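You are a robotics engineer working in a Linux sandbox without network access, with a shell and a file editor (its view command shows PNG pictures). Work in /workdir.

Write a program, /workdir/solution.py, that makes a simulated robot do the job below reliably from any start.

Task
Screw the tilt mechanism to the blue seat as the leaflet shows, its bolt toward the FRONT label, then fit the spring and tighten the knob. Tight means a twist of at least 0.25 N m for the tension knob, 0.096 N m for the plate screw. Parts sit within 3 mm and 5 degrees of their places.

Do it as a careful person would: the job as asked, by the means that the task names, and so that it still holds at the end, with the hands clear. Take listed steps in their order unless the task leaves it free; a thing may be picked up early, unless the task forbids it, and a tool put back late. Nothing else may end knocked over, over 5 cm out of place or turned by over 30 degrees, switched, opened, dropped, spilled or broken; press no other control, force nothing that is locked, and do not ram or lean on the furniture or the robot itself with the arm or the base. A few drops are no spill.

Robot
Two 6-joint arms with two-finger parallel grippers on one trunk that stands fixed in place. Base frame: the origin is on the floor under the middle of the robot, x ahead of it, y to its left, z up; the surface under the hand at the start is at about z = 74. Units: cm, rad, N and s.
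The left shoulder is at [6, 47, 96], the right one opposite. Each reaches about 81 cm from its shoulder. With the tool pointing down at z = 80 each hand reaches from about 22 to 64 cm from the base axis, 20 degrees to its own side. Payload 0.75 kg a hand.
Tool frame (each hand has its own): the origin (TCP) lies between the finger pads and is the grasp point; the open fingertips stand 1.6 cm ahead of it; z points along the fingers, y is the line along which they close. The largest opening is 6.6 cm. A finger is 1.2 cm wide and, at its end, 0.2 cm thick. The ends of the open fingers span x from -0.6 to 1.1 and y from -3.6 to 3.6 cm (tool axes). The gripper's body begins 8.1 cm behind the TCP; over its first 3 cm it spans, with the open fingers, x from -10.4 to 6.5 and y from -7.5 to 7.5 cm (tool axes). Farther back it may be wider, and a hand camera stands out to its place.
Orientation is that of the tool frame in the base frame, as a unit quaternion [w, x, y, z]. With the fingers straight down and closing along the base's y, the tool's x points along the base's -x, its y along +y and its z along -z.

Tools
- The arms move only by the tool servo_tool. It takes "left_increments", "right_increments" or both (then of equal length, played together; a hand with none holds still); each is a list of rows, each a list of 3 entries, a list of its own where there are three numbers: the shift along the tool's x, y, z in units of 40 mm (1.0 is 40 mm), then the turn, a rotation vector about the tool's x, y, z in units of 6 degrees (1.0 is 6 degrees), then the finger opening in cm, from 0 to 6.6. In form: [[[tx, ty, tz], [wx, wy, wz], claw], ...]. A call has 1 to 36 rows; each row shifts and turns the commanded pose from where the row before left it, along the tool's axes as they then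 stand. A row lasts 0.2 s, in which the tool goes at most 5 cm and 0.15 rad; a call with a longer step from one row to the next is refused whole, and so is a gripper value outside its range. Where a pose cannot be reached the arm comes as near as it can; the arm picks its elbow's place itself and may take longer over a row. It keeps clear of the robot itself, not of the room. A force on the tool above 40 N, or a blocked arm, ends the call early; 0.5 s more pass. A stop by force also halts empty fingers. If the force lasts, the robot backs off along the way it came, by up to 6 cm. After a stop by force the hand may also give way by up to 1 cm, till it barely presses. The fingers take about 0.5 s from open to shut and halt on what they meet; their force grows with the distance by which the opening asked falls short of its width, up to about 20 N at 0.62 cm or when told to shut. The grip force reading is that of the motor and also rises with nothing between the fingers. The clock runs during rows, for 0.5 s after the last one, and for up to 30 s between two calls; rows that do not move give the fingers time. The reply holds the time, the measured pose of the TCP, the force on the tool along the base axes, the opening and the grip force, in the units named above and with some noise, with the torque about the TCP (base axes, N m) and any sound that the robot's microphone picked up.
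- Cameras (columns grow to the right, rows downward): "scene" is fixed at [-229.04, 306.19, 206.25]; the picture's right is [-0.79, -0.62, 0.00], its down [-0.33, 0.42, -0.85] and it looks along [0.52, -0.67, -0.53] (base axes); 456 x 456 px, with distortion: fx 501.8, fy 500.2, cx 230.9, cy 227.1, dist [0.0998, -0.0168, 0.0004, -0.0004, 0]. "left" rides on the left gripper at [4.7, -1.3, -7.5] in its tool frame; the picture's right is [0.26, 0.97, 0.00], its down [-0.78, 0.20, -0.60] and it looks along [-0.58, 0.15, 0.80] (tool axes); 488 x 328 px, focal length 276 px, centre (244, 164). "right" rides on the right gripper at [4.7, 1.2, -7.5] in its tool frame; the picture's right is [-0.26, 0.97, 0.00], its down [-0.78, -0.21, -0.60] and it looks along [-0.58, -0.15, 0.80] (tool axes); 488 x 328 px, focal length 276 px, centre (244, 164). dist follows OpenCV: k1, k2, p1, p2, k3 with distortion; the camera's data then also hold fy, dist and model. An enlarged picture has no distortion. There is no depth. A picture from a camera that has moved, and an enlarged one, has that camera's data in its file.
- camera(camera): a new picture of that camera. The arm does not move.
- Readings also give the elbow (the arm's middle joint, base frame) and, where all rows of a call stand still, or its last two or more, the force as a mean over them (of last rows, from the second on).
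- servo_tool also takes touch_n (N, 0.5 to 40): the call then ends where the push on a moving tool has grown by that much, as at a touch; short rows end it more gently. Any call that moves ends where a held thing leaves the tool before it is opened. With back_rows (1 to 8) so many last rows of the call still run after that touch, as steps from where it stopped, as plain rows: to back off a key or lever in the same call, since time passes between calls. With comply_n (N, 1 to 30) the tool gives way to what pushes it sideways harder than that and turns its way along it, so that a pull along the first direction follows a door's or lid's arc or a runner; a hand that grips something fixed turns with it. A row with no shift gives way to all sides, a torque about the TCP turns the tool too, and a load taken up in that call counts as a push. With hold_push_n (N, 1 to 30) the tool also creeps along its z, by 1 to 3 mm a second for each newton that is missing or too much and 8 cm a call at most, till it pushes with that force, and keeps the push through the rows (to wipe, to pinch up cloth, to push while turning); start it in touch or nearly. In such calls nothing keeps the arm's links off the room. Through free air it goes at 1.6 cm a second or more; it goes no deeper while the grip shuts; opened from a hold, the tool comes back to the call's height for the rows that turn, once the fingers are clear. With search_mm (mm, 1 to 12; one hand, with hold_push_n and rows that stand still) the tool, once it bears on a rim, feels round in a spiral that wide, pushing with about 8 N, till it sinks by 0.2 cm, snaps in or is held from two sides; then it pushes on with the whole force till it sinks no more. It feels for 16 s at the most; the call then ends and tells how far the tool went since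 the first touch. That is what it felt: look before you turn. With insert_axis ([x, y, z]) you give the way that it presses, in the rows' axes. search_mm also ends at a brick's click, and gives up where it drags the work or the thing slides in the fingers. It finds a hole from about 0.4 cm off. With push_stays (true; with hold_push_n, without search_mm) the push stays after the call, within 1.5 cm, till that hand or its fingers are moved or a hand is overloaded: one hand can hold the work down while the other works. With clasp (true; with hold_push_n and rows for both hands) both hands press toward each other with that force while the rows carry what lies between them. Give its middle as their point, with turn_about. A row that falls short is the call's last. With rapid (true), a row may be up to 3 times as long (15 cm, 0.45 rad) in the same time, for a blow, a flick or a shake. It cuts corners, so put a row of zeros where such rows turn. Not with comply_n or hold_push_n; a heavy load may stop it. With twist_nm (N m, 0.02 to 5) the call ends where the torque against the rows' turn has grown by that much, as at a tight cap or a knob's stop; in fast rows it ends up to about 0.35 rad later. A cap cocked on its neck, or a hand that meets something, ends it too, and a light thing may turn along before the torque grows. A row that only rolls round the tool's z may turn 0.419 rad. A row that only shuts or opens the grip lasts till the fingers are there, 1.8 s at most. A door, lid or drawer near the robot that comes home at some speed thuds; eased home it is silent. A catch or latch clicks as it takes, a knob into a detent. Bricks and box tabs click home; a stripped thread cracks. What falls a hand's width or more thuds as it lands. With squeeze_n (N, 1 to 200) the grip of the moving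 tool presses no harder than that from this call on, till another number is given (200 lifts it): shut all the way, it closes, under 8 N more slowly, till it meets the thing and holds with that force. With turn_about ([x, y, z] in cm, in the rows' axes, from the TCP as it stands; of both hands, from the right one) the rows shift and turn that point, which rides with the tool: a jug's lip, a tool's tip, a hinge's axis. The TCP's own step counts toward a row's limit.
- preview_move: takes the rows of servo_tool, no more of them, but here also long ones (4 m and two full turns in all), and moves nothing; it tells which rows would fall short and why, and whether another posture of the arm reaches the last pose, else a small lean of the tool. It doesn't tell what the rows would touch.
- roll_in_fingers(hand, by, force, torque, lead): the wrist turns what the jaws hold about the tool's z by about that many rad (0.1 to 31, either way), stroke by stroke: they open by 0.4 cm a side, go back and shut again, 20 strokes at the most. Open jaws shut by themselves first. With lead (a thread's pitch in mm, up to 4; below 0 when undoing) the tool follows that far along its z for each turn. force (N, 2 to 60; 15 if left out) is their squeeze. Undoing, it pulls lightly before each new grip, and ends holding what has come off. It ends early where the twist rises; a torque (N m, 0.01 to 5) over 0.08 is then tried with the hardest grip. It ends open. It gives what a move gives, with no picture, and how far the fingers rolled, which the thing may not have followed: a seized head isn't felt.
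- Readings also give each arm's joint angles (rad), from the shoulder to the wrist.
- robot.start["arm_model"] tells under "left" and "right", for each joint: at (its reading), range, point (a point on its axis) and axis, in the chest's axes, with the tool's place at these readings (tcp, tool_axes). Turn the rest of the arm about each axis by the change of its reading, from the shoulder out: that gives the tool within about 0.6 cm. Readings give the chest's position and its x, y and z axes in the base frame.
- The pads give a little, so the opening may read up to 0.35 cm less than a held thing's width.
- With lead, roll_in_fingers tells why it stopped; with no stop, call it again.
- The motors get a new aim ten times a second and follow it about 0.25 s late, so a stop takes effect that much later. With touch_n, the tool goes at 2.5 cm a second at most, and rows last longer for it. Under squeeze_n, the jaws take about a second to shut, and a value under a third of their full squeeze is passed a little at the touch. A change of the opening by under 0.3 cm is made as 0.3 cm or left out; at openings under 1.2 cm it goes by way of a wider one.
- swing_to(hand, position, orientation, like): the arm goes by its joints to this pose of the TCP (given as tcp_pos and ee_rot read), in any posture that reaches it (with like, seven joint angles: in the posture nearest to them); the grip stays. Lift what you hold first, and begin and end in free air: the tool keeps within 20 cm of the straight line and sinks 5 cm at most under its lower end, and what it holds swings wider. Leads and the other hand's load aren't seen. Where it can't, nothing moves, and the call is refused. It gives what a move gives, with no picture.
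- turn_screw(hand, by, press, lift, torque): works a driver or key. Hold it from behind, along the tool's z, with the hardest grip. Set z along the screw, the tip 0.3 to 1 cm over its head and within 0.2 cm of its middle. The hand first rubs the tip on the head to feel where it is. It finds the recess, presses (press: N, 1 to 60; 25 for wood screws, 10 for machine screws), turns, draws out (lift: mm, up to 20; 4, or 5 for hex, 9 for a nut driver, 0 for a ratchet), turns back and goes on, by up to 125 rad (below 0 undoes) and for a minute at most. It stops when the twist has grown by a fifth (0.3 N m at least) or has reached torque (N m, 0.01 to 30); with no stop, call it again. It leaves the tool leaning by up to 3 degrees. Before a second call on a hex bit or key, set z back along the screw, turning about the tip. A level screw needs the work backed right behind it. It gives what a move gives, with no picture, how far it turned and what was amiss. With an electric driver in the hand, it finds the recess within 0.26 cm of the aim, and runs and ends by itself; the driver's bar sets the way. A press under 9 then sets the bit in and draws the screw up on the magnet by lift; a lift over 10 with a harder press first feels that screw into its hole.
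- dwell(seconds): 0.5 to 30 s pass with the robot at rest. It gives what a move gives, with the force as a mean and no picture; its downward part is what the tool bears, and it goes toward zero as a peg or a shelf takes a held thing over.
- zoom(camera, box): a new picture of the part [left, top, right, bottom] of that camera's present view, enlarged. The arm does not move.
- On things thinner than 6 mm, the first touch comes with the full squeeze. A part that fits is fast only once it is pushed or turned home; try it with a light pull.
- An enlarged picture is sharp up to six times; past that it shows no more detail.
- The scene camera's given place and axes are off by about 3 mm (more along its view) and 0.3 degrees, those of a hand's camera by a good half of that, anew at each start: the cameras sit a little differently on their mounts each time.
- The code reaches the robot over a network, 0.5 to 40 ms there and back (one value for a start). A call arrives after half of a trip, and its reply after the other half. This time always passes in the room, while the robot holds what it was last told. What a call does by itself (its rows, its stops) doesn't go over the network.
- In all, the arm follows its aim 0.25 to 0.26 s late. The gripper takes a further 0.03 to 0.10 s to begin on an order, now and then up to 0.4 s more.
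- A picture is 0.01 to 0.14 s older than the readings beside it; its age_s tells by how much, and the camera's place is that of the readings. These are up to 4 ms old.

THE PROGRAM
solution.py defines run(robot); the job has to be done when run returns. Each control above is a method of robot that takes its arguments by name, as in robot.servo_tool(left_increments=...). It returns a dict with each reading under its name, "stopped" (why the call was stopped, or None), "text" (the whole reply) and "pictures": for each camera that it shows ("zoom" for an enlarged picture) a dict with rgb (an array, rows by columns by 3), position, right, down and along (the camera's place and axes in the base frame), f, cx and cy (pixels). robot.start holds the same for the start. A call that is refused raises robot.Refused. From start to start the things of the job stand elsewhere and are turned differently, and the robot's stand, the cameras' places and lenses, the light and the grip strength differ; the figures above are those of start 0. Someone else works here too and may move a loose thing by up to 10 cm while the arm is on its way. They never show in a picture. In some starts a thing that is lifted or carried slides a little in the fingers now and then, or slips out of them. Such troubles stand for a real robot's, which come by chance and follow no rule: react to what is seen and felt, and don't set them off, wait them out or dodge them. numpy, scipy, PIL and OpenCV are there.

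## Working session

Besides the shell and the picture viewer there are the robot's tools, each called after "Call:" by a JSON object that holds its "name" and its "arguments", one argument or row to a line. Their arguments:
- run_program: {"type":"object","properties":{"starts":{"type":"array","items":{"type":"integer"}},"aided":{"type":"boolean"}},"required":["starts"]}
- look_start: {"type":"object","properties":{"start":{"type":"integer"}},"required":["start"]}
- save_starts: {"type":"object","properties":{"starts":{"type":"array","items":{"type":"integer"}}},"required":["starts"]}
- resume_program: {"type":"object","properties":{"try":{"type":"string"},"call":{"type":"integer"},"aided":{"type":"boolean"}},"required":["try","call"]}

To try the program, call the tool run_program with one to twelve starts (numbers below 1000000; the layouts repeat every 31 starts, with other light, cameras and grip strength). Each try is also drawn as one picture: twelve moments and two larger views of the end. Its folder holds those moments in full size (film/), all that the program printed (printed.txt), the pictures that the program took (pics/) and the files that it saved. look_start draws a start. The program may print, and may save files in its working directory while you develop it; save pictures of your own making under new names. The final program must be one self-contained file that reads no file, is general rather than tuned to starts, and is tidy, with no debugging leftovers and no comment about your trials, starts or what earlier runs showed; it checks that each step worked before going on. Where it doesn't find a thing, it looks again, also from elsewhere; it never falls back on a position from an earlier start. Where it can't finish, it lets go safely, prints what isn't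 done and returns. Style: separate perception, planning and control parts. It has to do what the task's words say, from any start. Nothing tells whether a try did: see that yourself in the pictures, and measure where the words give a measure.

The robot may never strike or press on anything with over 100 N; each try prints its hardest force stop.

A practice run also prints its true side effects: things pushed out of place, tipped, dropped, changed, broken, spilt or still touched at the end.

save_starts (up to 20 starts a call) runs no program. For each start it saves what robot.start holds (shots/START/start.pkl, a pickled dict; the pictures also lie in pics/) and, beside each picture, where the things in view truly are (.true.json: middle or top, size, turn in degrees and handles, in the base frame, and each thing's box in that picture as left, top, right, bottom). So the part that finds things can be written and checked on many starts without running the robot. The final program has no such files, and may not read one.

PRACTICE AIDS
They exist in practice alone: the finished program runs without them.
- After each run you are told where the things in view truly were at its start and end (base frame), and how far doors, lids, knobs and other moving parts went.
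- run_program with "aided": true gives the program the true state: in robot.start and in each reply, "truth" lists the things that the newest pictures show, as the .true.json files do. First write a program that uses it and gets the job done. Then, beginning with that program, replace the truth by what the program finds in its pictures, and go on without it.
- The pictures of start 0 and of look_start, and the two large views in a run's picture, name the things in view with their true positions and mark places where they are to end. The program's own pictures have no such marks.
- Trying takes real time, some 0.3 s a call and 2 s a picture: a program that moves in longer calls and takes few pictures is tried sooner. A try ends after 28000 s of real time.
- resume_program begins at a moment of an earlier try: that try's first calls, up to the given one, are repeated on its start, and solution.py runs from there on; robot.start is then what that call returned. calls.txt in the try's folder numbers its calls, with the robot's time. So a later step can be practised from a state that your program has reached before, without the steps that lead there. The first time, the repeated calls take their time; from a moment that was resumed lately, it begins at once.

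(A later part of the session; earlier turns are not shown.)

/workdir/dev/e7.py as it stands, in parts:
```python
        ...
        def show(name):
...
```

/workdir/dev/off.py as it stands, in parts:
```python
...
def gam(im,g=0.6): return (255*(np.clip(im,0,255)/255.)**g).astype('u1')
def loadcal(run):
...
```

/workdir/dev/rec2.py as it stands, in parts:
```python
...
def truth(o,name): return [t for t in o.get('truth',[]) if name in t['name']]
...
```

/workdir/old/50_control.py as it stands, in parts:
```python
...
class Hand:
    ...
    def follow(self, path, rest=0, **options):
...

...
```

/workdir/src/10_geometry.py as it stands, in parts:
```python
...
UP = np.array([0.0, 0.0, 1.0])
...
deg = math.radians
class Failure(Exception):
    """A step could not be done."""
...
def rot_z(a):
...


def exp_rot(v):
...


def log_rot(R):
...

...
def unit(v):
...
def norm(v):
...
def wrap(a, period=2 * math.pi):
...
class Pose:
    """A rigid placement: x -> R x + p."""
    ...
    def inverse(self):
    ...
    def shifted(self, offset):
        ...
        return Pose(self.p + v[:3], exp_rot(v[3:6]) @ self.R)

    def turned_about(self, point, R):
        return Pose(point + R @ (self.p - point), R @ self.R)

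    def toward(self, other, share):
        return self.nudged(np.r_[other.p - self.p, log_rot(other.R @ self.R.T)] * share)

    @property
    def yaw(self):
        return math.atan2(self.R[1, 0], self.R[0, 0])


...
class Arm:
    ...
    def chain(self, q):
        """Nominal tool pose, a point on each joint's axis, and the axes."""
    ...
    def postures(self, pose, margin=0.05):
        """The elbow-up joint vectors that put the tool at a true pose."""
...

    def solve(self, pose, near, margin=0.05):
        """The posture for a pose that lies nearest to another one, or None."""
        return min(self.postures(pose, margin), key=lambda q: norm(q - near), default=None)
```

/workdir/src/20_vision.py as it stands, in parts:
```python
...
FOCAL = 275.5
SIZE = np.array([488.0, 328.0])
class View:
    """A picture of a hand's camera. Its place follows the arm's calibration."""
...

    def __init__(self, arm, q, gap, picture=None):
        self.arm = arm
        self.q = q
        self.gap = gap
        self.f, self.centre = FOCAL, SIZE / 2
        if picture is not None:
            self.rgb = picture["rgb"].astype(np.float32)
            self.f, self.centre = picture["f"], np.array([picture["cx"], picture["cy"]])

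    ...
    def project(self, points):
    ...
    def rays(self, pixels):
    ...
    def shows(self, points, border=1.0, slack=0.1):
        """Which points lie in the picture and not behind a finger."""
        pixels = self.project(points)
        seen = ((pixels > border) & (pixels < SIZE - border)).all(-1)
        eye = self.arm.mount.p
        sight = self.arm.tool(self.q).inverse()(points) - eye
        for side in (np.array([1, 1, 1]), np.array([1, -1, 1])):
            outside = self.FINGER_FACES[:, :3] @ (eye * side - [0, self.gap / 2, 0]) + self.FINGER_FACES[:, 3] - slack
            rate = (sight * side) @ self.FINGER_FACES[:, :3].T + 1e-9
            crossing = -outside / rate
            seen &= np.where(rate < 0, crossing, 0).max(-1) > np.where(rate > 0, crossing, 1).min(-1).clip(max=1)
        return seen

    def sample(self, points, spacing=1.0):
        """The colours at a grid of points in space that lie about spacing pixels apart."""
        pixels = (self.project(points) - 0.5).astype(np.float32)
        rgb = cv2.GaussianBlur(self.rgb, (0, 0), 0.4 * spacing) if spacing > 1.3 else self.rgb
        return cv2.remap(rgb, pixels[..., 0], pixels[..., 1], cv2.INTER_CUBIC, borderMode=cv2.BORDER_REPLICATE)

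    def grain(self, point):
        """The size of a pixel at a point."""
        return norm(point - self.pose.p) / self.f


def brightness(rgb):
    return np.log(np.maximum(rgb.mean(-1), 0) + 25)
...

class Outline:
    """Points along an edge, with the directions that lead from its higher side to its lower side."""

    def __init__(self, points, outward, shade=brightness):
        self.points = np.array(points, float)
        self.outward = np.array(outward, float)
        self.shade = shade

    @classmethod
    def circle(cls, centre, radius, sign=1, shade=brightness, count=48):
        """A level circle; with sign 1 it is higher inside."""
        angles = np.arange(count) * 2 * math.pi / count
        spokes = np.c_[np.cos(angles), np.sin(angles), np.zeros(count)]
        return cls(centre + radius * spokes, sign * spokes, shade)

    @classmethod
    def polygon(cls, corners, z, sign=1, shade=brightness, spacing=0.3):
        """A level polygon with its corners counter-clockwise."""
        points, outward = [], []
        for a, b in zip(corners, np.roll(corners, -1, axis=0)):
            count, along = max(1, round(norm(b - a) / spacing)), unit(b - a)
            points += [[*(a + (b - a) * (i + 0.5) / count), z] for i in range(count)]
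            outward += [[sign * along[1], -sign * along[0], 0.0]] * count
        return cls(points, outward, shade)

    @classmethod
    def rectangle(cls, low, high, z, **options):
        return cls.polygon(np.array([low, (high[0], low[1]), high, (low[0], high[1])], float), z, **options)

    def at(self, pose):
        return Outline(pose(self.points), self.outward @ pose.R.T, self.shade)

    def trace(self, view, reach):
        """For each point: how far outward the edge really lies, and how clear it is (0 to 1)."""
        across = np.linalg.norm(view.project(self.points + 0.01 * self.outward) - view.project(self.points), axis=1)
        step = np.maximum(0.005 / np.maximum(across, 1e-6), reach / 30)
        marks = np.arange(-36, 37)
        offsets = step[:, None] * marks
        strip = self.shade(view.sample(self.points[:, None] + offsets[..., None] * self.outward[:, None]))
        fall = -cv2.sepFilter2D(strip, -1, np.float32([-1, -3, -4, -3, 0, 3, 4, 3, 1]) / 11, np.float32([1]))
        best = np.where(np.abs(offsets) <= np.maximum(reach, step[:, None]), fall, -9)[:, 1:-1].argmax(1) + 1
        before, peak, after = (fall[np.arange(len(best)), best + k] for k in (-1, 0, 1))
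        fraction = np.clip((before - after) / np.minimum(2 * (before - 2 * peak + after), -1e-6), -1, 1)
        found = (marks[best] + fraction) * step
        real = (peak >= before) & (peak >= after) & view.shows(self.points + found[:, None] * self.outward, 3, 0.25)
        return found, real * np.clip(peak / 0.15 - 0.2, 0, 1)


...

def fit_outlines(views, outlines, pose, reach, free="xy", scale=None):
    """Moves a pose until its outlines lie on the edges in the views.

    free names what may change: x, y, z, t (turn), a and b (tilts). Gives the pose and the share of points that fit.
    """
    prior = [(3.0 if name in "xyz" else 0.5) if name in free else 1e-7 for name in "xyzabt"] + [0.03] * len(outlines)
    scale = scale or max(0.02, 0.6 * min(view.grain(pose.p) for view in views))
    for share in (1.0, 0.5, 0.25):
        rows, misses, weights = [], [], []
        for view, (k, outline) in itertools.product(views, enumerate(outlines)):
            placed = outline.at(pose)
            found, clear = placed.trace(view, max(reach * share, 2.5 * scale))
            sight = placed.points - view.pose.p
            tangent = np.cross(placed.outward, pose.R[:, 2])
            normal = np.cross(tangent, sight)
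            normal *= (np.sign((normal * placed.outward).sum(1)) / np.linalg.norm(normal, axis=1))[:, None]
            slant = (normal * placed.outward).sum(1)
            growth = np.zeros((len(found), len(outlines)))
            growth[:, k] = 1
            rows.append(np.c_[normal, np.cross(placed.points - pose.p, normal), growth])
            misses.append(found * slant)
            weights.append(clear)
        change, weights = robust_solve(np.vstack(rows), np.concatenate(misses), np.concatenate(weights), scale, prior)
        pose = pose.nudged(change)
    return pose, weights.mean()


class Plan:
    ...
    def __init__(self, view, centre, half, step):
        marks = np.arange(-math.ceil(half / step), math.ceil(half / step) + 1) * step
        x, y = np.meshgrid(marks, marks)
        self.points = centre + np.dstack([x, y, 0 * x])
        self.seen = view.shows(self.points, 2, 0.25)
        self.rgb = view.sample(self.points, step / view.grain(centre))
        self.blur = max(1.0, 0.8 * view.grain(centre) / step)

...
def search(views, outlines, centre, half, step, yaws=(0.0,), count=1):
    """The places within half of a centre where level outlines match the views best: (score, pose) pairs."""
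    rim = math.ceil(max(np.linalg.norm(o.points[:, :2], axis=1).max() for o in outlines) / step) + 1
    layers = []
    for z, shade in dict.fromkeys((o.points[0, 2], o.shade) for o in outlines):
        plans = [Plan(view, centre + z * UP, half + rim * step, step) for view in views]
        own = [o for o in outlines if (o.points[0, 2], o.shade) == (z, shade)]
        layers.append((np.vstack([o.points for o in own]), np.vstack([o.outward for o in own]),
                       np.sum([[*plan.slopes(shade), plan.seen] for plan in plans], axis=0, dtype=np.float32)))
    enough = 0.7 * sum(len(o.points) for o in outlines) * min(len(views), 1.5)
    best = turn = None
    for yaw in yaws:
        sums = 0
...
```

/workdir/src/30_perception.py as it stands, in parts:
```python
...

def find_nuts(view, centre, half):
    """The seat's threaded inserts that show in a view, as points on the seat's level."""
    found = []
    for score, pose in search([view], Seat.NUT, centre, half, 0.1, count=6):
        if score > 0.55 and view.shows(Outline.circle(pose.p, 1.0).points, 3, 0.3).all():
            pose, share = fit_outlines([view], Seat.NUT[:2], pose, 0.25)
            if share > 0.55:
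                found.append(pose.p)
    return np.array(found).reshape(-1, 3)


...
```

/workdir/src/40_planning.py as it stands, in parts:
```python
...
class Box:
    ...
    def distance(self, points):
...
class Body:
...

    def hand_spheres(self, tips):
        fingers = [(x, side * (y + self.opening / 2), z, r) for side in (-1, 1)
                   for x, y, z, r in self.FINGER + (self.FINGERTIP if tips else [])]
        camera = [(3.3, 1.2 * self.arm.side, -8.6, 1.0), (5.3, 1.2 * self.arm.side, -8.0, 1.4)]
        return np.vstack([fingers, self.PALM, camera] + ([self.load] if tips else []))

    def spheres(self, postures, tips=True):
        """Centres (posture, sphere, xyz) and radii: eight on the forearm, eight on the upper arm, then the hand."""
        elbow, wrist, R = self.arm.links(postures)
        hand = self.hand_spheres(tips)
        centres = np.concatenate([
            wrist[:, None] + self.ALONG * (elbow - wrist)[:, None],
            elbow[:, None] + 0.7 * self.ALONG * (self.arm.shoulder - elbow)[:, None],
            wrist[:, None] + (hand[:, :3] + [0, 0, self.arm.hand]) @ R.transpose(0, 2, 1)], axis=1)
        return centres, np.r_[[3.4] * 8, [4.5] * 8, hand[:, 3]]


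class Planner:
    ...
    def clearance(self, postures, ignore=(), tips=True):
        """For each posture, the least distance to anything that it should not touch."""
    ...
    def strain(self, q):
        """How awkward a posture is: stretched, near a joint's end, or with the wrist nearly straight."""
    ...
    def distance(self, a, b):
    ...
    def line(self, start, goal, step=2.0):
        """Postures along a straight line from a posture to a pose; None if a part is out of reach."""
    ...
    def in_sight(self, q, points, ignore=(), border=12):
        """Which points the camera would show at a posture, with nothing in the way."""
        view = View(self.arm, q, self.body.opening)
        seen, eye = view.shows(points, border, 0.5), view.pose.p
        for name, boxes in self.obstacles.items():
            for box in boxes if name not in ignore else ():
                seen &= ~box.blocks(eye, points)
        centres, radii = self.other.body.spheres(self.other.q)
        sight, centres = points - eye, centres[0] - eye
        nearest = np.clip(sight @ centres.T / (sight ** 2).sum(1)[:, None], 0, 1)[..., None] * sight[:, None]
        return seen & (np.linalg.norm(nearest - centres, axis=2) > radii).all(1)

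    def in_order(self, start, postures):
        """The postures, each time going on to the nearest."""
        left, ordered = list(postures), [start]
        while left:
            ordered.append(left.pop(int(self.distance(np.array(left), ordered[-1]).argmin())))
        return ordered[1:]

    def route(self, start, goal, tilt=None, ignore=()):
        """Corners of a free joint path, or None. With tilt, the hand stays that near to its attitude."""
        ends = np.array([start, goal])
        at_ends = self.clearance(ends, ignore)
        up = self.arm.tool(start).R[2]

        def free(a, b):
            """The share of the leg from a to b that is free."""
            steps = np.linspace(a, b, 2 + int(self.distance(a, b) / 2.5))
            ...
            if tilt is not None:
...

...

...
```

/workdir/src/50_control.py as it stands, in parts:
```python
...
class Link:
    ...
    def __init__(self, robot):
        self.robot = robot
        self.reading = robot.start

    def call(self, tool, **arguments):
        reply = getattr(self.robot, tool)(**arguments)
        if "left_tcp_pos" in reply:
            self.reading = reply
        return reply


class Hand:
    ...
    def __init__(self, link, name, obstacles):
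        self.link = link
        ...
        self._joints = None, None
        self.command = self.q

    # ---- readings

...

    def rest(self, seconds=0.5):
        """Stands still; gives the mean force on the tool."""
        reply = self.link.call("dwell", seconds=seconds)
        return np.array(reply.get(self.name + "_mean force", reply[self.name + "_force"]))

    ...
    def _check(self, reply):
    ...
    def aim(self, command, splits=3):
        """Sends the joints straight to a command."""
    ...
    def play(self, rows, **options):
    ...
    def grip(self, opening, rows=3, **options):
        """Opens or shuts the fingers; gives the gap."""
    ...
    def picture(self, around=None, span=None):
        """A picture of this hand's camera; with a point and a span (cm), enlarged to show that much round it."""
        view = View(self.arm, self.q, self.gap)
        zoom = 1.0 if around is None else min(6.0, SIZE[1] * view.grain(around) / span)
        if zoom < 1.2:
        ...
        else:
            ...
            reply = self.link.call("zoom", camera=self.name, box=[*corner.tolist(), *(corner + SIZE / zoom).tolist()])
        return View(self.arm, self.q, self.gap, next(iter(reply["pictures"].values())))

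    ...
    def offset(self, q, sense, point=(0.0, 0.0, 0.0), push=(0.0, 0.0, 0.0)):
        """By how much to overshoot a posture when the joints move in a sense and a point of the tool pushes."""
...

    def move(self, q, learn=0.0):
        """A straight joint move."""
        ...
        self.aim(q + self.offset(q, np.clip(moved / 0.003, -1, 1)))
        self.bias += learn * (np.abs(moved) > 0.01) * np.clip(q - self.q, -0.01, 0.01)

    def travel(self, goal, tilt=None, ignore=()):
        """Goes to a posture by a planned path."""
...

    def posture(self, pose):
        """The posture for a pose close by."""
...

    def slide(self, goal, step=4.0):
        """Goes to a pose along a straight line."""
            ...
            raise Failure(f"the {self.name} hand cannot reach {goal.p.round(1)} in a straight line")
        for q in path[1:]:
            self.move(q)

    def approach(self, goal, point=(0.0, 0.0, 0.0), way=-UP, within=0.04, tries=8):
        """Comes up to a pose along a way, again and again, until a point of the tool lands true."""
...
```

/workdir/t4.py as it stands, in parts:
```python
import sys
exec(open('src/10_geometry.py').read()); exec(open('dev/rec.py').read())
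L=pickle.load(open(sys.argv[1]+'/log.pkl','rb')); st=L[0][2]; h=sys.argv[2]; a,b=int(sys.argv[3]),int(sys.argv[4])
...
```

View /workdir/m1.png

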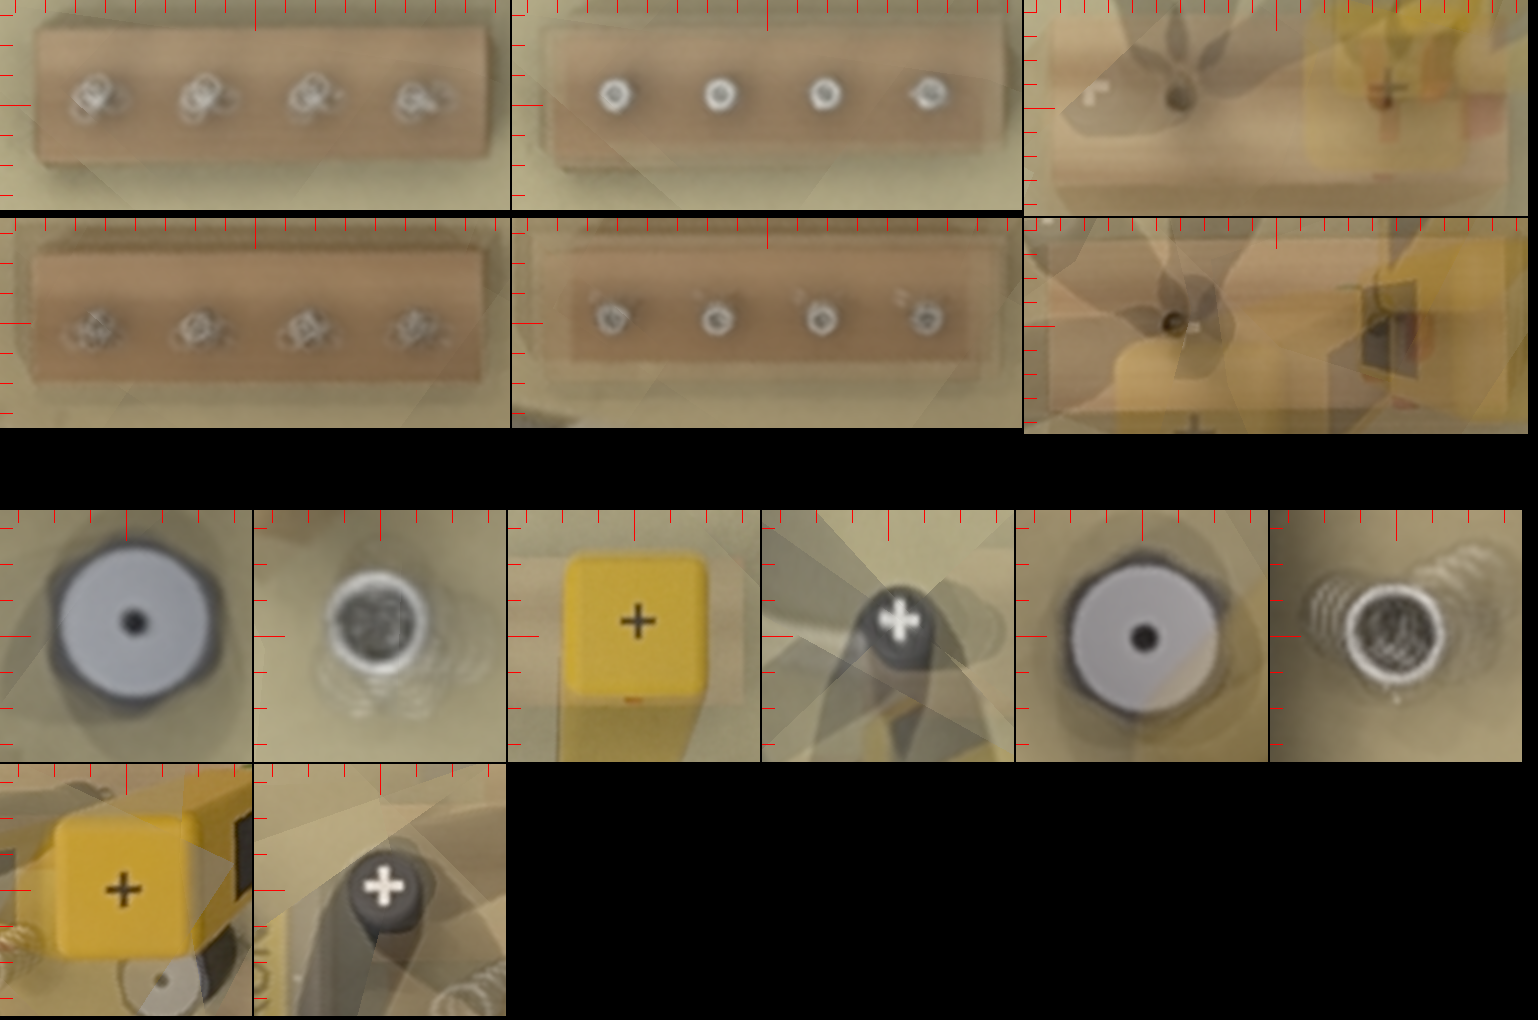

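```bash
cd /workdir; python - <<'EOF'
s=open('src/20_vision.py').read()
s=s.replace('''class Outline:
    """Points along an edge, with the directions that lead from its higher side to its lower side."""

    def __init__(self, points, outward, shade=brightness):
        self.points = np.array(points, float)
        self.outward = np.array(outward, float)
        self.shade = shade

    @classmethod
    def circle(cls, centre, radius, sign=1, shade=brightness, count=48):
        """A level circle; with sign 1 it is higher inside."""
        angles = np.arange(count) * 2 * math.pi / count
        spokes = np.c_[np.cos(angles), np.sin(angles), np.zeros(count)]
        return cls(centre + radius * spokes, sign * spokes, shade)

    @classmethod
    def polygon(cls, corners, z, sign=1, shade=brightness, spacing=0.3):
        """A level polygon with its corners counter-clockwise."""
        points, outward = [], []
        for a, b in zip(corners, np.roll(corners, -1, axis=0)):
            count, along = max(1, round(norm(b - a) / spacing)), unit(b - a)
            points += [[*(a + (b - a) * (i + 0.5) / count), z] for i in range(count)]
            outward += [[sign * along[1], -sign * along[0], 0.0]] * count
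        return cls(points, outward, shade)
''','''def redness(rgb):
    """High for wood; near zero for the table, grey and steel."""
    return 12 * (rgb[..., 0] - rgb[..., 1]) / (np.maximum(rgb.sum(-1), 0) + 90)


class Outline:
    """Points along an edge, with the directions that lead from its higher shade to its lower one.

    A wall of some depth may hang from the edge, facing outward (depth > 0) or inward (depth < 0).
    Where that wall shows, the edge to be seen is its foot.
    """

    def __init__(self, points, outward, shade=brightness, depth=0.0):
        self.points = np.array(points, float)
        self.outward = np.array(outward, float)
        self.shade = shade
        self.depth = depth

    @classmethod
    def circle(cls, centre, radius, sign=1, count=48, **options):
        """A level circle; with sign 1 the shade is higher inside."""
        angles = np.arange(count) * 2 * math.pi / count
        spokes = np.c_[np.cos(angles), np.sin(angles), np.zeros(count)]
        return cls(centre + radius * spokes, sign * spokes, **options)

    @classmethod
    def polygon(cls, corners, z, sign=1, spacing=0.3, **options):
        """A level polygon with its corners counter-clockwise."""
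        points, outward = [], []
        for a, b in zip(corners, np.roll(corners, -1, axis=0)):
            count, along = max(1, round(norm(b - a) / spacing)), unit(b - a)
            points += [[*(a + (b - a) * (i + 0.5) / count), z] for i in range(count)]
            outward += [[sign * along[1], -sign * along[0], 0.0]] * count
        return cls(points, outward, **options)
''')
s=s.replace('''    def at(self, pose):
        return Outline(pose(self.points), self.outward @ pose.R.T, self.shade)
''','''    def at(self, pose, eye):
        """The edge as it shows from a point when its thing is at a pose."""
        points, outward = pose(self.points), self.outward @ pose.R.T
        wall = self.depth * ((eye - points) * outward).sum(1) > 0
        return Outline(points - np.outer(wall * abs(self.depth), pose.R[:, 2]), outward, self.shade)
''').replace("placed = outline.at(pose)","placed = outline.at(pose, view.pose.p)")
s=s.replace('''    layers = []
    for z, shade''','''    outlines = outlines + [Outline(o.points - abs(o.depth) * UP, o.outward, o.shade) for o in outlines if abs(o.depth) > 1]
    layers = []
    for z, shade''')
s=s.replace('''        return found, real * np.clip(peak / 0.15 - 0.2, 0, 1)''','''        return found, real * np.clip(peak / 0.15 - 0.2, 0, 1), shown''')
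s=s.replace('''        real = (peak >= before) & (peak >= after) & view.shows(self.points + found[:, None] * self.outward, 3, 0.25)
''','''        shown = view.shows(self.points + found[:, None] * self.outward, 3, 0.25)
        real = (peak >= before) & (peak >= after) & shown
''').replace('"""For each point: how far outward the edge really lies, and how clear it is (0 to 1)."""','"""For each point: how far outward the edge really lies, how clear it is (0 to 1), and if it is in view."""')
s=s.replace("found, clear = placed.trace","found, clear, shown = placed.trace").replace("rows, misses, weights = [], [], []","rows, misses, weights, in_view = [], [], [], 0").replace("            weights.append(clear)\n","            weights.append(clear)\n            in_view += shown.sum()\n")
s=s.replace("    return pose, weights.mean()","    return pose, weights.sum() / max(in_view, 0.6 * len(weights) / len(views))")
s=s.replace("Gives the pose and the share of points that fit.","Gives the pose and the share of the points in\n    view that fit.").replace("reach, free=\"xy\", scale=None):","reach, free=\"xy\"):").replace("scale = scale or max(","scale = max(")
open('src/20_vision.py','w').write(s)
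s=open('src/30_perception.py').read()
s=s.replace('''def find_nuts(''','''def locate(views, kind, centre, half, yaw=None):
    """Looks for an upright thing of a kind within half of a centre, and near a yaw if that is given."""
    if kind.PERIOD == 0:
        yaws = [0.0]
    else:
        turn = 1.5 * kind.STEP / max(np.linalg.norm(o.points[:, :2], axis=1).max() for o in kind.EDGES)
        yaws = np.arange(0, kind.PERIOD, turn) if yaw is None else yaw + np.arange(-3, 4) * turn
    fits = [fit_outlines(views, kind.EDGES, pose, 2 * kind.STEP, "xyt" if kind.PERIOD else "xy")
            for score, pose in search(views, kind.EDGES, centre, half, kind.STEP, yaws, count=2) if score > kind.SCORE]
    pose, share = max(fits, key=lambda fit: fit[1], default=(None, 0.0))
    return pose if share > kind.SHARE else None


def find_nuts(''')
open('src/30_perception.py','w').write(s)
EOF
cat >> src/25_parts.py <<'EOF'


def mirrored(quarter):
    """A polygon from its corners in the first quadrant."""
    half = np.vstack([quarter, np.array(quarter)[::-1] * [-1, 1]])
    return np.vstack([half, -half])


class Mechanism:
    """Frame: the middle of the holes, on the plate's underside; x toward the bolt."""

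    NAME, STEP, PERIOD, SCORE, SHARE = "tilt mechanism", 0.3, 2 * math.pi, 0.35, 0.35
    PLATE = 0.25
    BOLT = np.array([5.5, 0.0, 9.76])
    RIM = Outline.polygon(mirrored([(11.52, 0.5), (11.65, 3.3), (12.0, 6.0), (12.0, 8.3), (11.5, 8.9), (9.3, 8.9),
                                    (8.7, 8.2), (8.05, 6.85), (6.8, 5.6), (4.6, 4.8), (0.5, 4.64)]),
                          PLATE, -1, 0.6, depth=-PLATE)
    MARKS = [Outline.rectangle((-10.0, -2.3), (-8.0, 2.3), PLATE), Outline.circle([-2.2, 0, 5.08], 1.9, count=32),
             Outline.circle([-2.2, 0, 5.08], 1.5, -1, count=32)]
    EDGES = [RIM] + MARKS
    BOXES = [((-12, -9, 0), (12, 9, 0.3)), ((-4.7, -2.8, 0), (8.2, 2.8, 4.0)), ((-4.1, -1.9, 0), (-0.3, 1.9, 5.1)),
             ((5.0, -0.5, 0), (6.0, 0.5, 9.8)), ((-5.5, 0, 0), (0.5, 19.7, 3.2))]


class ScrewBlock:
    NAME, STEP, PERIOD, SCORE, SHARE = "screw block", 0.25, math.pi, 0.25, 0.4
    EDGES = [Outline.rectangle((-7.5, -2.2), (7.5, 2.2), 2.0, shade=redness, depth=2.0)]
    HEADS = np.array([[x, 0, 3.15] for x in (-5.25, -1.75, 1.75, 5.25)])
    BOXES = [((-7.5, -2.2, 0), (7.5, 2.2, 2.0)), ((-5.8, -0.5, 0), (5.8, 0.5, 3.15))]


class Spring:
    NAME, STEP, PERIOD, SCORE, SHARE = "spring", 0.12, 0, 0.4, 0.3
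    HEIGHT = 4.0
    EDGES = [Outline.circle([0, 0, 3.8], 1.05, -1), Outline.circle([0, 0, 3.8], 1.5, -1, shade=warmth, depth=-3.6)]
    BOXES = [((-1.5, -1.5, 0), (1.5, 1.5, HEIGHT))]


class Knob:
    NAME, STEP, PERIOD, SCORE, SHARE = "tension knob", 0.15, 0, 0.55, 0.5
    HEIGHT = 4.8
    EDGES = [Outline.circle([0, 0, HEIGHT], 2.08), Outline.circle([0, 0, HEIGHT], 0.42, -1, count=24)]
    BOXES = [((-2.6, -2.6, 0), (2.6, 2.6, HEIGHT))]


class ToolBlock:
    """Frame: x toward the electric driver's hole."""

    NAME, STEP, PERIOD, SCORE, SHARE = "tool block", 0.3, math.pi, 0.2, 0.3
    EDGES = [Outline.rectangle((-9.5, -3.5), (9.5, 3.5), 7.0, shade=redness, depth=7.0, spacing=0.4)]
    HOLE = np.array([4.2, 0.0, 0.6])
    BOXES = [((-9.5, -3.5, 0), (9.5, 3.5, 7.0)), ((-6.0, -1.8, 0), (-2.4, 1.8, 19.7))]


class Driver:
    """Frame: the tip of the bit."""

    NAME, STEP, PERIOD, SCORE, SHARE = "electric screwdriver", 0.08, math.pi / 2, 0.3, 0.35
    LENGTH = 22.0
    EDGES = [Outline.polygon(mirrored([(0.5, 0.08), (0.08, 0.08), (0.08, 0.5)]), LENGTH, -1, 0.08, shade=warmth),
             Outline.rectangle((-2.05, -2.05), (2.05, 2.05), LENGTH - 0.2, shade=warmth, depth=10.5)]
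    BOXES = [((-2.1, -2.6, 8.6), (2.1, 2.1, LENGTH)), ((-0.4, -0.4, 0), (0.4, 0.4, 9))]
EOF
cat > t20.py <<'EOF'
exec(open('dev/off.py').read())
def T(L,name):
    for l in L:
        t=[t for t in l[2].get('truth',[]) if t['name']==name]
        if t: return t[0]
def test(views,kind,centre,half):
    t0=time.time()
    if kind.PERIOD==0: yaws=[0.]
    else: yaws=np.arange(0,kind.PERIOD,1.5*kind.STEP/max(np.linalg.norm(o.points[:,:2],axis=1).max() for o in kind.EDGES))
    c=search(views,kind.EDGES,centre,half,kind.STEP,yaws,count=3); t1=time.time()-t0
    return [(sc,)+fit_outlines(views,kind.EDGES,p,2*kind.STEP,'xyt' if kind.PERIOD else 'xy') for sc,p in c],t1
if __name__=='__main__':
  for run in sys.argv[1:]:
    V,L,A,S,n=loadcal(run); ts=truth(L[0][2],'typist seat')[0]; d=(S.p-ts['centre'])*[1,1,0]
    for kind,name,h in ((Mechanism,'tilt mechanism','left'),(ScrewBlock,'screw block','right'),(Spring,'tension spring','right'),(Knob,'tension knob','right'),(ToolBlock,'tool block','right'),(Driver,'electric cross screwdriver','right')):
        vs=[v for i,v in V.items() if i>=n and v.arm.name==h]; t=T(L,name); c=np.array(t['centre'])+d
        if kind is Mechanism: c=c-rot_z(deg(t['yaw']))@[0,5.3,0]
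        r,t1=test(vs,kind,np.array([S.p[0],40 if h=='left' else -30,74.6 if kind is Driver else 74]),32)
        print(run[-6:],kind.NAME[:12].ljust(12),'%.1fs'%t1,' | '.join('%.2f %.2f %s %.1f'%(sc,g,(p.p-c)[:2].round(1),math.degrees(wrap(p.yaw-deg(t['yaw']),kind.PERIOD or 1e-9))) for sc,p,g in r))
EOF
python t20.py runs/047_start{1,2,3,8}
```

```text
start1 tilt mechani 7.8s 0.84 0.59 [-0.  -0.1] 0.5 | 0.29 0.20 [-3.9 17.4] -179.7 | 0.27 0.09 [ 33.6 -30.1] -174.6
start1 screw block  6.4s 0.80 0.60 [ 0.4 -0.1] 0.1 | 0.47 0.12 [ 19.9 -10.6] 4.3 | 0.47 0.13 [23.9 20.6] -82.5
start1 spring       6.1s 0.71 0.47 [ 0.4 -0.1] -0.0 | 0.27 0.13 [-18.2  11. ] -0.0 | 0.26 0.10 [12.7 13.7] -0.0
start1 tension knob 1.4s 0.96 0.69 [ 0.4 -0.1] -0.0 | 0.50 0.37 [37.3 24.7] -0.0 | 0.45 0.19 [13.3 25.5] -0.0
start1 tool block   2.6s 0.45 0.52 [ 0.4 -0.1] 0.1 | 0.35 0.20 [-21.7   9.1] -1.0 | 0.31 0.12 [-2.4 27.8] 75.3
start1 electric scr 26.1s 0.45 0.47 [ 0.4 -0. ] 0.7 | 0.18 0.14 [-8.8 24.6] -15.5 | 0.17 0.15 [-12.   23.2] -11.5
start2 tilt mechani 7.5s 0.84 0.56 [-0.2  0.1] 0.6 | 0.35 0.20 [-17.1   6.2] 179.9 | 0.30 0.11 [ -0.8 -29.3] -69.9
start2 screw block  6.0s 0.68 0.55 [ 0.1 -0.2] -0.2 | 0.37 0.13 [18.9 17.4] -82.2 | 0.37 0.16 [-2.3 25.5] 3.8
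start2 spring       6.3s 0.72 0.51 [0.1 0. ] 0.0 | 0.27 0.09 [0.9 7.2] 0.0 | 0.24 0.10 [-1.2  6.8] 0.0
start2 tension knob 1.5s 0.91 0.68 [ 0.2 -0.1] -0.0 | 0.35 0.16 [ 9.1 19.8] -0.0 | 0.32 0.19 [33.3 18.6] -0.0
start2 tool block   2.7s 0.50 0.53 [0.2 0. ] 0.4 | 0.40 0.15 [-30.7   5.5] -3.9 | 0.38 0.14 [20.4  4.2] -69.0
start2 electric scr 26.1s 0.36 0.37 [ 0.1 -0. ] 0.1 | 0.19 0.10 [-30.9 -15.3] -1.0 | 0.19 0.22 [-35.4  23.3] -1.0
start3 tilt mechani 7.6s 0.80 0.50 [-0.1 -0.1] 0.5 | 0.33 0.09 [ -1.9 -21.2] 154.2 | 0.30 0.07 [-12.1  24.9] -33.6
start3 screw block  6.0s 0.80 0.55 [ 0.2 -0.1] 0.2 | 0.40 0.36 [27.2  0.9] 16.8 | 0.38 0.24 [ 0.5 -8.4] 0.3
start3 spring       6.1s 0.69 0.50 [ 0.2 -0. ] -0.0 | 0.28 0.13 [  5.7 -38. ] -0.0 | 0.27 0.12 [  3.3 -38. ] -0.0
start3 tension knob 1.3s 0.95 0.71 [0.2 0.1] -0.0 | 0.41 0.25 [-0.8 18. ] -0.0 | 0.39 0.25 [-4.2 16.1] -0.0
start3 tool block   2.6s 0.43 0.60 [0.2 0.1] 0.8 | 0.34 0.13 [-27.4   0.1] -15.7 | 0.32 0.16 [10.7 -4. ] 81.6
start3 electric scr 26.2s 0.41 0.44 [0.7 0.1] -5.8 | 0.19 0.25 [-36.6  21.8] 20.3 | 0.18 0.17 [-7.9  8.4] 1.3
start8 tilt mechani 8.0s 0.84 0.41 [-0.1  0. ] 0.6 | 0.44 0.10 [-10.   35.2] 162.2 | 0.32 0.06 [ -7.8 -23. ] 105.7
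start8 screw block  6.1s 0.66 0.61 [ 0.2 -0.1] -0.0 | 0.42 0.10 [16.6 20. ] 68.6 | 0.38 0.21 [19.1 -1.4] -14.5
start8 spring       6.0s 0.66 0.50 [0.1 0.1] -0.0 | 0.25 0.11 [15.8  5.6] -0.0 | 0.24 0.13 [ -1.  -11.8] -0.0
start8 tension knob 1.4s 0.88 0.65 [ 0.1 -0. ] -0.0 | 0.41 0.21 [ 6.9 18.1] -0.0 | 0.30 0.12 [34.5 22.3] -0.0
start8 tool block   2.6s 0.57 0.44 [ 0.1 -0.1] 0.6 | 0.34 0.33 [-21.9   5. ] 15.0 | 0.27 0.26 [ -0.4 -11.1] 0.6
start8 electric scr 25.8s 0.47 0.39 [0.1 0.1] 1.1 | 0.22 0.06 [ 1.5 -2.4] 41.7 | 0.17 0.08 [-4.  27.1] -4.6
```

```bash
cd /workdir; python - <<'EOF'
s=open('src/20_vision.py').read()
a=s.index('    def __init__(self, arm, q, gap, picture=None):'); b=s.index('    @property\n    def pose')
s=s[:a]+'''    def __init__(self, arm, q, gap, picture=None, spheres=None):
        """spheres are the centres and radii that cover the other arm."""
        self.arm = arm
        self.q = q
        self.gap = gap
        self.spheres = spheres
        self.f, self.centre = FOCAL, SIZE / 2
        self._clear = None
        if picture is not None:
            self.rgb = picture["rgb"].astype(np.float32)
            self.f, self.centre = picture["f"], np.array([picture["cx"], picture["cy"]])

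'''+s[b:]
s=s.replace('''        """Which points lie in the picture and not behind a finger."""''','''        """Which points lie in the picture and not behind a finger or the other arm."""''')
s=s.replace('''.min(-1).clip(max=1)
        return seen
''','''.min(-1).clip(max=1)
        if self.spheres is not None:
            sight, centres = points - self.pose.p, self.spheres[0] - self.pose.p
            along, length = sight @ centres.T, (sight ** 2).sum(-1, keepdims=True)
            share = np.clip(along / length, 0, 1)
            seen &= ((centres ** 2).sum(1) - 2 * share * along + share ** 2 * length > self.spheres[1] ** 2).all(-1)
        return seen

    def clear(self):
        """A coarse picture of where distant things would show."""
        if self._clear is None:
            pixels = np.dstack(np.meshgrid(np.arange(2, SIZE[0], 4), np.arange(2, SIZE[1], 4)))
            self._clear = self.shows(self.pose.p + 60 * self.rays(pixels), 0, 0.3).astype(np.uint8)
        return self._clear
''')
s=s.replace('''    def sample(self, points, spacing=1.0):
        """The colours at a grid of points in space that lie about spacing pixels apart."""
        pixels = (self.project(points) - 0.5).astype(np.float32)
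        rgb = cv2.GaussianBlur(self.rgb, (0, 0), 0.4 * spacing) if spacing > 1.3 else self.rgb
        return cv2.remap(rgb, pixels''','''    def sample(self, points):
        """The colours at a grid of points in space."""
        pixels = (self.project(points) - 0.5).astype(np.float32)
        return cv2.remap(self.rgb, pixels''')
a=s.index('        marks = np.arange(-math.ceil(half / step)'); b=s.index('        self.blur = max')
s=s[:a]+'''        cells = math.ceil(half / step)
        size, camera = (2 * cells + 1,) * 2, view.pose
        self.corner, self.step = centre - [cells * step, cells * step, 0], step
        local = camera.R.T @ np.c_[[step, 0, 0], [0, step, 0], self.corner - camera.p]
        rgb, spacing = view.rgb, step / view.grain(centre)
        if spacing > 1.3:
            rgb = cv2.GaussianBlur(rgb, (0, 0), 0.4 * spacing)

        def redrawn(image, shrink, **options):
            f, (cx, cy) = view.f / shrink, view.centre / shrink - 0.5
            return cv2.warpPerspective(image, np.array([[f, 0, cx], [0, f, cy], [0, 0, 1]]) @ local, size, **options)

        self.rgb = redrawn(rgb, 1, flags=cv2.INTER_CUBIC | cv2.WARP_INVERSE_MAP, borderMode=cv2.BORDER_REPLICATE)
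        ahead = local[2, 0] * np.arange(size[0]) + local[2, 1] * np.arange(size[0])[:, None] + local[2, 2] > 1
        self.seen = ahead & (redrawn(view.clear(), 4, flags=cv2.INTER_NEAREST | cv2.WARP_INVERSE_MAP) > 0)
'''+s[b:]
open('src/20_vision.py','w').write(s)

s=open('src/10_geometry.py').read()
s=s.replace('''    def solve(self, pose, near''','''    def between(self, a, b, count):
        """Postures from a to b on which the tool turns evenly about one axis; None if the wrist cannot follow."""
        path = np.linspace(a, b, count) + self.zero
        begin, end = self.chain(path[0])[0].R, self.chain(path[-1])[0].R
        tool = Rotation.from_rotvec(np.outer(np.linspace(0, 1, count), log_rot(end @ begin.T))).as_matrix() @ begin
        fore = Rotation.from_euler("ZY", np.c_[self.side * path[:, 0], path[:, 1] + path[:, 2]]).as_matrix()
        M, k = fore.transpose(0, 2, 1) @ tool, math.copysign(1.0, path[0, 4])
        path[:, 3] = self.side * np.arctan2(k * M[:, 1, 2], k * M[:, 0, 2])
        path[:, 4] = k * np.arccos(M[:, 2, 2].clip(-1, 1))
        path[:, 5] = self.side * np.arctan2(k * M[:, 2, 1], -k * M[:, 2, 0])
        path -= self.zero
        smooth = np.abs(np.diff(path, axis=0)).max() < 0.5 and norm(path[-1] - b) < 0.01
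        return path if smooth and (path > self.LOW + 0.02).all() and (path < self.HIGH - 0.02).all() else None

    def solve(self, pose, near''')
open('src/10_geometry.py','w').write(s)

s=open('src/40_planning.py').read()
a=s.index('        centres, radii = self.other.body.spheres(self.other.q)\n        sight'); b=s.index('    def in_order')
s=s[:a]+'        return seen\n\n'+s[b:]
s=s.replace("View(self.arm, q, self.body.opening)\n","View(self.arm, q, self.body.opening, spheres=self.other.cover())\n")
s=s[:s.index('    def route(self')]+'''    def leg(self, a, b, steady):
        """Close-set postures from a to b: a straight joint move, or one that keeps the hand's tilt."""
        count = 2 + int(self.distance(a, b) / 2.0)
        return self.arm.between(a, b, count + 1) if steady else np.linspace(a, b, count)

    def route(self, start, goal, steady=False, ignore=(), rounds=500):
        """The corners of a free path between two postures, or None."""
        ends = np.array([start, goal])
        at_ends = self.clearance(ends, ignore)

        def free(a, b):
            """How far one gets from a toward b; None if nowhere."""
            steps = self.leg(a, b, steady)
            if steps is None:
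                return None
            near_ends = (at_ends - 0.3 + 0.12 * self.distance(steps[:, None], ends)).min(1)
            good = self.clearance(steps, ignore) >= np.minimum(self.MARGIN, near_ends)
            return b if good.all() else steps[good.argmin() - 2] if good.argmin() > 3 else None

        if steady and start[4] * goal[4] < 0:
            return None
        path = [start, goal] if free(start, goal) is goal else self._grow(start, goal, free, steady, rounds)
        return path and self._shorten(path, free, steady)

    def _sample(self, anchor, steady):
        """A random posture round another one, likelier above it and nearer to the robot."""
        pose = self.arm.tool(anchor)
        while True:
            wide = self.random.random()
            turn = rot_z(self.random.normal() * 1.5 * wide)
            if not steady:
                turn = turn @ exp_rot(self.random.normal(size=3) * 0.6 * wide)
            shift = (self.random.normal(size=3) * [16, 22, 9] + [-4, 0, 10]) * wide + 2 * UP
            found = [q for q in self.arm.postures(Pose(pose.p + shift, turn @ pose.R))
                     if not steady or q[4] * anchor[4] > 0]
            if found:
                return found[self.random.integers(len(found))]

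    def _grow(self, start, goal, free, steady, rounds):
        """Grows a tree from each end until they meet."""
        trees = [[(start, None)], [(goal, None)]]

        def reach(tree, target):
            index = int(self.distance(np.array([q for q, _ in tree]), target).argmin())
            reached = free(tree[index][0], target)
            if reached is not None:
                tree.append((reached, index))
            return reached

        for turn in range(rounds):
            one, other = trees[turn % 2], trees[1 - turn % 2]
            anchors = trees[self.random.integers(2)]
            reached = reach(one, self._sample(anchors[int(len(anchors) * self.random.random() ** 2)][0], steady))
            if reached is not None and reach(other, reached) is reached:
                halves = []
                for tree in trees:
                    halves.append([tree[-1]])
                    while halves[-1][-1][1] is not None:
                        halves[-1].append(tree[halves[-1][-1][1]])
                return [q for q, _ in halves[0][::-1] + halves[1][1:]]
        return None

    def _shorten(self, path, free, steady):
        def without_detours(path):
            kept = [0]
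            while kept[-1] < len(path) - 1:
                kept.append(next(j for j in range(len(path) - 1, kept[-1], -1)
                                 if j == kept[-1] + 1 or free(path[kept[-1]], path[j]) is path[j]))
            return [path[i] for i in kept]

        path = without_detours(path)
        for _ in range(14 * (len(path) - 2)):
            i = self.random.integers(1, len(path) - 1)
            side = self.leg(path[i], path[i + self.random.choice([-1, 1])], steady)
            across = self.leg(path[i - 1], path[i + 1], steady)
            if across is not None:
                side = self.leg(path[i], across[self.random.integers(len(across))], steady)
            moved = None if side is None else side[len(side) // 3]
            if moved is not None and free(path[i - 1], moved) is moved and free(moved, path[i + 1]) is path[i + 1]:
                path[i] = moved
        return without_detours(path)

    def stands(self, pose, way, back, ignore=(), margin=0.5):
        """The postures for a pose that the hand can come up to along a way: (strain, posture, posture back cm before)."""
        found = []
        for q in self.arm.postures(pose, 0.08):
            path = self.line(q, pose.shifted(-back * np.asarray(way))) if q[2] > 0.42 and abs(q[4]) > 0.12 else None
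            if path is not None and path[-1][2] > 0.3 and self.clearance(path, ignore, tips=False).min() > margin:
                found.append((max(self.strain(path[0]), self.strain(path[-1])), q, path[-1]))
        return sorted(found, key=lambda stand: stand[0])
'''
open('src/40_planning.py','w').write(s)

s=open('src/50_control.py').read()
s=s.replace('''    def rest(self, seconds=0.5):
        """Stands still; gives the mean force on the tool."""
        reply = self.link.call("dwell", seconds=seconds)
''','''    def cover(self):
        """Centres and radii of spheres that cover the arm and its gripper."""
        centres, radii = self.body.spheres(self.q, load=False)
        return centres[0], radii

    def rest(self, seconds=0.5):
        """Stands still; gives the mean force on the tool."""
        reply = self._check(self.link.call("dwell", seconds=seconds))
''')
s=s.replace('''        self.reading = robot.start

''','''        self.reading = robot.start
        self.at_rest = True

''').replace('''            self.reading = reply
''','''            self.reading = reply
            self.at_rest = tool == "dwell"
''')
s=s.replace('''        view = View(self.arm, self.q, self.gap)
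''','''        if not self.link.at_rest:
            self.rest()
        view = View(self.arm, self.q, self.gap)
''').replace('''next(iter(reply["pictures"].values())))''','''next(iter(reply["pictures"].values())), self.planner.other.cover())''')
s=s.replace('''            self.command = self.q
            kind = Dropped if "left the tool" in reply["stopped"] else Bumped
''','''            self.command = self.q
            kind = Dropped if "left the tool" in reply["stopped"] else Bumped
''')
a=s.index('    def travel('); b=s.index('    def posture(')
s=s[:a]+'''    def follow(self, path):
        """Goes smoothly through close-set postures, the first being the present one."""
        commands = [self.command] + [b + self.offset(b, np.clip((b - a) / 0.006, -1, 1)) for a, b in zip(path, path[1:])]
        poses, rows = [self.arm.chain(q)[0] for q in commands], []
        for i, (a, b) in enumerate(zip(poses, poses[1:])):
            ease = 2 if i in (0, len(poses) - 2) else 1
            parts = ease * math.ceil(max(norm(b.p - a.p) / 3, norm(log_rot(a.R.T @ b.R)) / 0.12, 0.1))
            for k in range(parts):
                step = a.toward(b, k / parts).inverse() @ a.toward(b, (k + 1) / parts)
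                rows.append([(step.p / 4).tolist(), (log_rot(step.R) / deg(6)).tolist(), self.opening])
        self.command = commands[-1]
        self.play(rows)

    def travel(self, goal, ignore=()):
        """Goes to a posture by a planned path; a hand that holds something keeps its tilt."""
        steady = len(self.body.load) > 0
        path = self.planner.route(self.q, goal, steady, ignore)
        if path is None:
            raise Failure(f"no free path for the {self.name} hand")
        self.bias *= 0.5
        for a, b in zip(path, path[1:]):
            if steady:
                self.follow(self.planner.leg(a, b, steady))
            else:
                parts = math.ceil(max(self.planner.distance(a, b) / 45, np.abs(b - a).max() / 1.6, 0.1))
                for q in np.linspace(a, b, parts + 1)[1:]:
                    self.move(q)

'''+s[b:]
s=s.replace('''    def slide(self, goal, step=4.0):''','''    def slide(self, goal, step=1.5):''').replace('''        for q in path[1:]:
            self.move(q)

    def approach''','''        self.follow(path)

    def approach''').replace("def move(self, q, learn=0.0):","def move(self, q):").replace("        self.bias += learn * (np.abs(moved) > 0.01) * np.clip(q - self.q, -0.01, 0.01)\n","")
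s+='''
    def feel_toward(self, goal, way, stride, limit, point=(0.0, 0.0, 0.0), length=None):
        """Steps along a way to a pose until something pushes back with limit (N). Gives the distance that is left."""
        length = (goal(point) - self.pose(point)) @ way if length is None else length
        free = []
        for left in np.linspace(length, 0, max(2, math.ceil(length / stride) + 1))[1:]:
            self.step(goal.shifted(-left * way), way, point)
            free.append(-self.rest() @ way)
            short = (goal(point) - self.pose(point)) @ way
            if free[-1] - min(free) > limit or short - left > 0.12 + limit / 25:
                break
        return short

    def relax(self):
        """Stops pushing on whatever the hand touches."""
        self.aim(self.q + self.offset(self.q, np.zeros(6)))

    def hold(self, spheres, frame, weight=0.0):
        """Notes that the hand now holds a thing that lies at a frame."""
        spheres = np.array(spheres, float)
        self.body.load = np.c_[(self.pose.inverse() @ frame)(spheres[:, :3]), spheres[:, 3]]
        self.weight = weight

    def release(self, opening):
        self.body.load, self.weight = np.zeros((0, 4)), 0.0
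        self.grip(opening)
'''
open('src/50_control.py','w').write(s)

s=open('src/40_planning.py').read()
s=s.replace("def hand_spheres(self, tips):","def hand_spheres(self, tips, load):").replace("([self.load] if tips else [])","([self.load] if tips and load else [])").replace("def spheres(self, postures, tips=True):","def spheres(self, postures, tips=True, load=True):").replace("self.hand_spheres(tips)","self.hand_spheres(tips, load)")
open('src/40_planning.py','w').write(s)

s=open('src/25_parts.py').read()
s=s.replace('''((-5.5, 0, 0), (0.5, 19.7, 3.2))]
''','''((-5.5, 0, 0), (0.5, 19.7, 3.2))]
    SPHERES = ([(x, y, 0.6, 0.6) for x in (-11.4, 11.4) for y in (-8.3, -3, 3, 8.3)]
               + [(x, 0, 2.5, 2.8) for x in (-3, 2, 6)] + [(5.5, 0, 9, 0.8), (-2.5, 11, 2.3, 1), (-2.5, 17.5, 2.3, 2.2)])
    WEIGHT, WIDTH = 10.0, 5.57
    # Grips across the housing: x and z of the grasp point, the way the tool leans (0 is toward the bolt) and how far.
    CARRY_GRIPS = [(0.3, 2.3, 0.0, deg(10)), (0.3, 2.6, 0.0, deg(25)), (0.4, 3.0, 0.0, deg(38)),
                   (0.4, 3.4, 0.0, deg(48)), (0.4, 3.6, 0.0, deg(58)), (0.8, 3.7, math.pi, deg(63))]
''')
open('src/25_parts.py','w').write(s)
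EOF
python t20.py runs/047_start3
cat > t21.py <<'EOF'
exec(open('dev/off.py').read())
V,L,A,S,n=loadcal('runs/047_start8')
vs=[v for i,v in V.items() if i<n]
import warnings; warnings.simplefilter('ignore')
s=20; xs=np.arange(-21,21,1/s); ys=np.arange(21,-21,-1/s); X,Y=np.meshgrid(xs,ys); P=S(np.dstack([X,Y,0*X]))
st=np.array([np.where(v.shows(P,2,.3)[...,None],v.sample(P),np.nan) for v in vs[::2]])
im=gam(np.nan_to_num(np.nanmedian(st,0))[...,::-1].copy(),0.7); cv2.imwrite('m1.png',im)
for r in (1,2,3,8):
  V,L,A,S,n=loadcal('runs/047_start%d'%r); vs=[v for i,v in V.items() if i<n]; out=[]
  for nm,pts,o in (('x0',[[12.3,y,0] for y in np.linspace(-4,4,20)],[-1,0,0]),('x1',[[16,y,0] for y in np.linspace(-4,4,20)],[1,0,0]),('y0',[[x,-5,0] for x in np.linspace(12.8,15.5,20)],[0,-1,0]),('y1',[[x,5,0] for x in np.linspace(12.8,15.5,20)],[0,1,0])):
    O=Outline(pts,[o]*20); f=np.concatenate([(lambda t:t[0][t[1]>0.8])(O.at(S,v.pose.p).trace(v,0.7)) for v in vs]); out.append((nm,round(float(np.median(f)),3),len(f)))
  print(out)
EOF
python t21.py
```

```text
start3 tilt mechani 7.2s 0.80 0.50 [-0.1 -0.1] 0.5 | 0.32 0.08 [ -1.9 -21.2] 154.0 | 0.29 0.07 [-12.1  24.9] -33.6
start3 screw block  5.1s 0.80 0.55 [ 0.2 -0.1] 0.2 | 0.40 0.37 [27.1  1.2] 16.7 | 0.38 0.24 [ 0.5 -8.4] 0.3
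start3 spring       0.5s 0.69 0.50 [ 0.2 -0. ] -0.0 | 0.28 0.13 [  5.7 -38. ] -0.0 | 0.27 0.12 [  3.3 -38. ] -0.0
start3 tension knob 0.1s 0.95 0.71 [0.2 0.1] -0.0 | 0.42 0.25 [-0.8 18. ] -0.0 | 0.35 0.15 [-6.7 17.2] -0.0
start3 tool block   1.9s 0.43 0.60 [0.2 0.1] 0.8 | 0.34 0.13 [-27.4   0.1] -15.7 | 0.30 0.16 [10.8 -4. ] 81.6
start3 electric scr 12.4s 0.41 0.44 [0.7 0.1] -5.8 | 0.19 0.25 [-36.6  21.8] 20.3 | 0.18 0.17 [-7.9  8.4] 1.3
[('x0', -0.65, 367), ('x1', 0.067, 314), ('y0', -0.462, 349), ('y1', -0.415, 372)]
[('x0', -0.672, 219), ('x1', 0.055, 118), ('y0', -0.433, 220), ('y1', -0.469, 173)]
[('x0', -0.668, 313), ('x1', 0.07, 622), ('y0', -0.5, 650), ('y1', -0.45, 611)]
[('x0', -0.668, 232), ('x1', 0.067, 255), ('y0', -0.467, 237), ('y1', -0.454, 303)]
```

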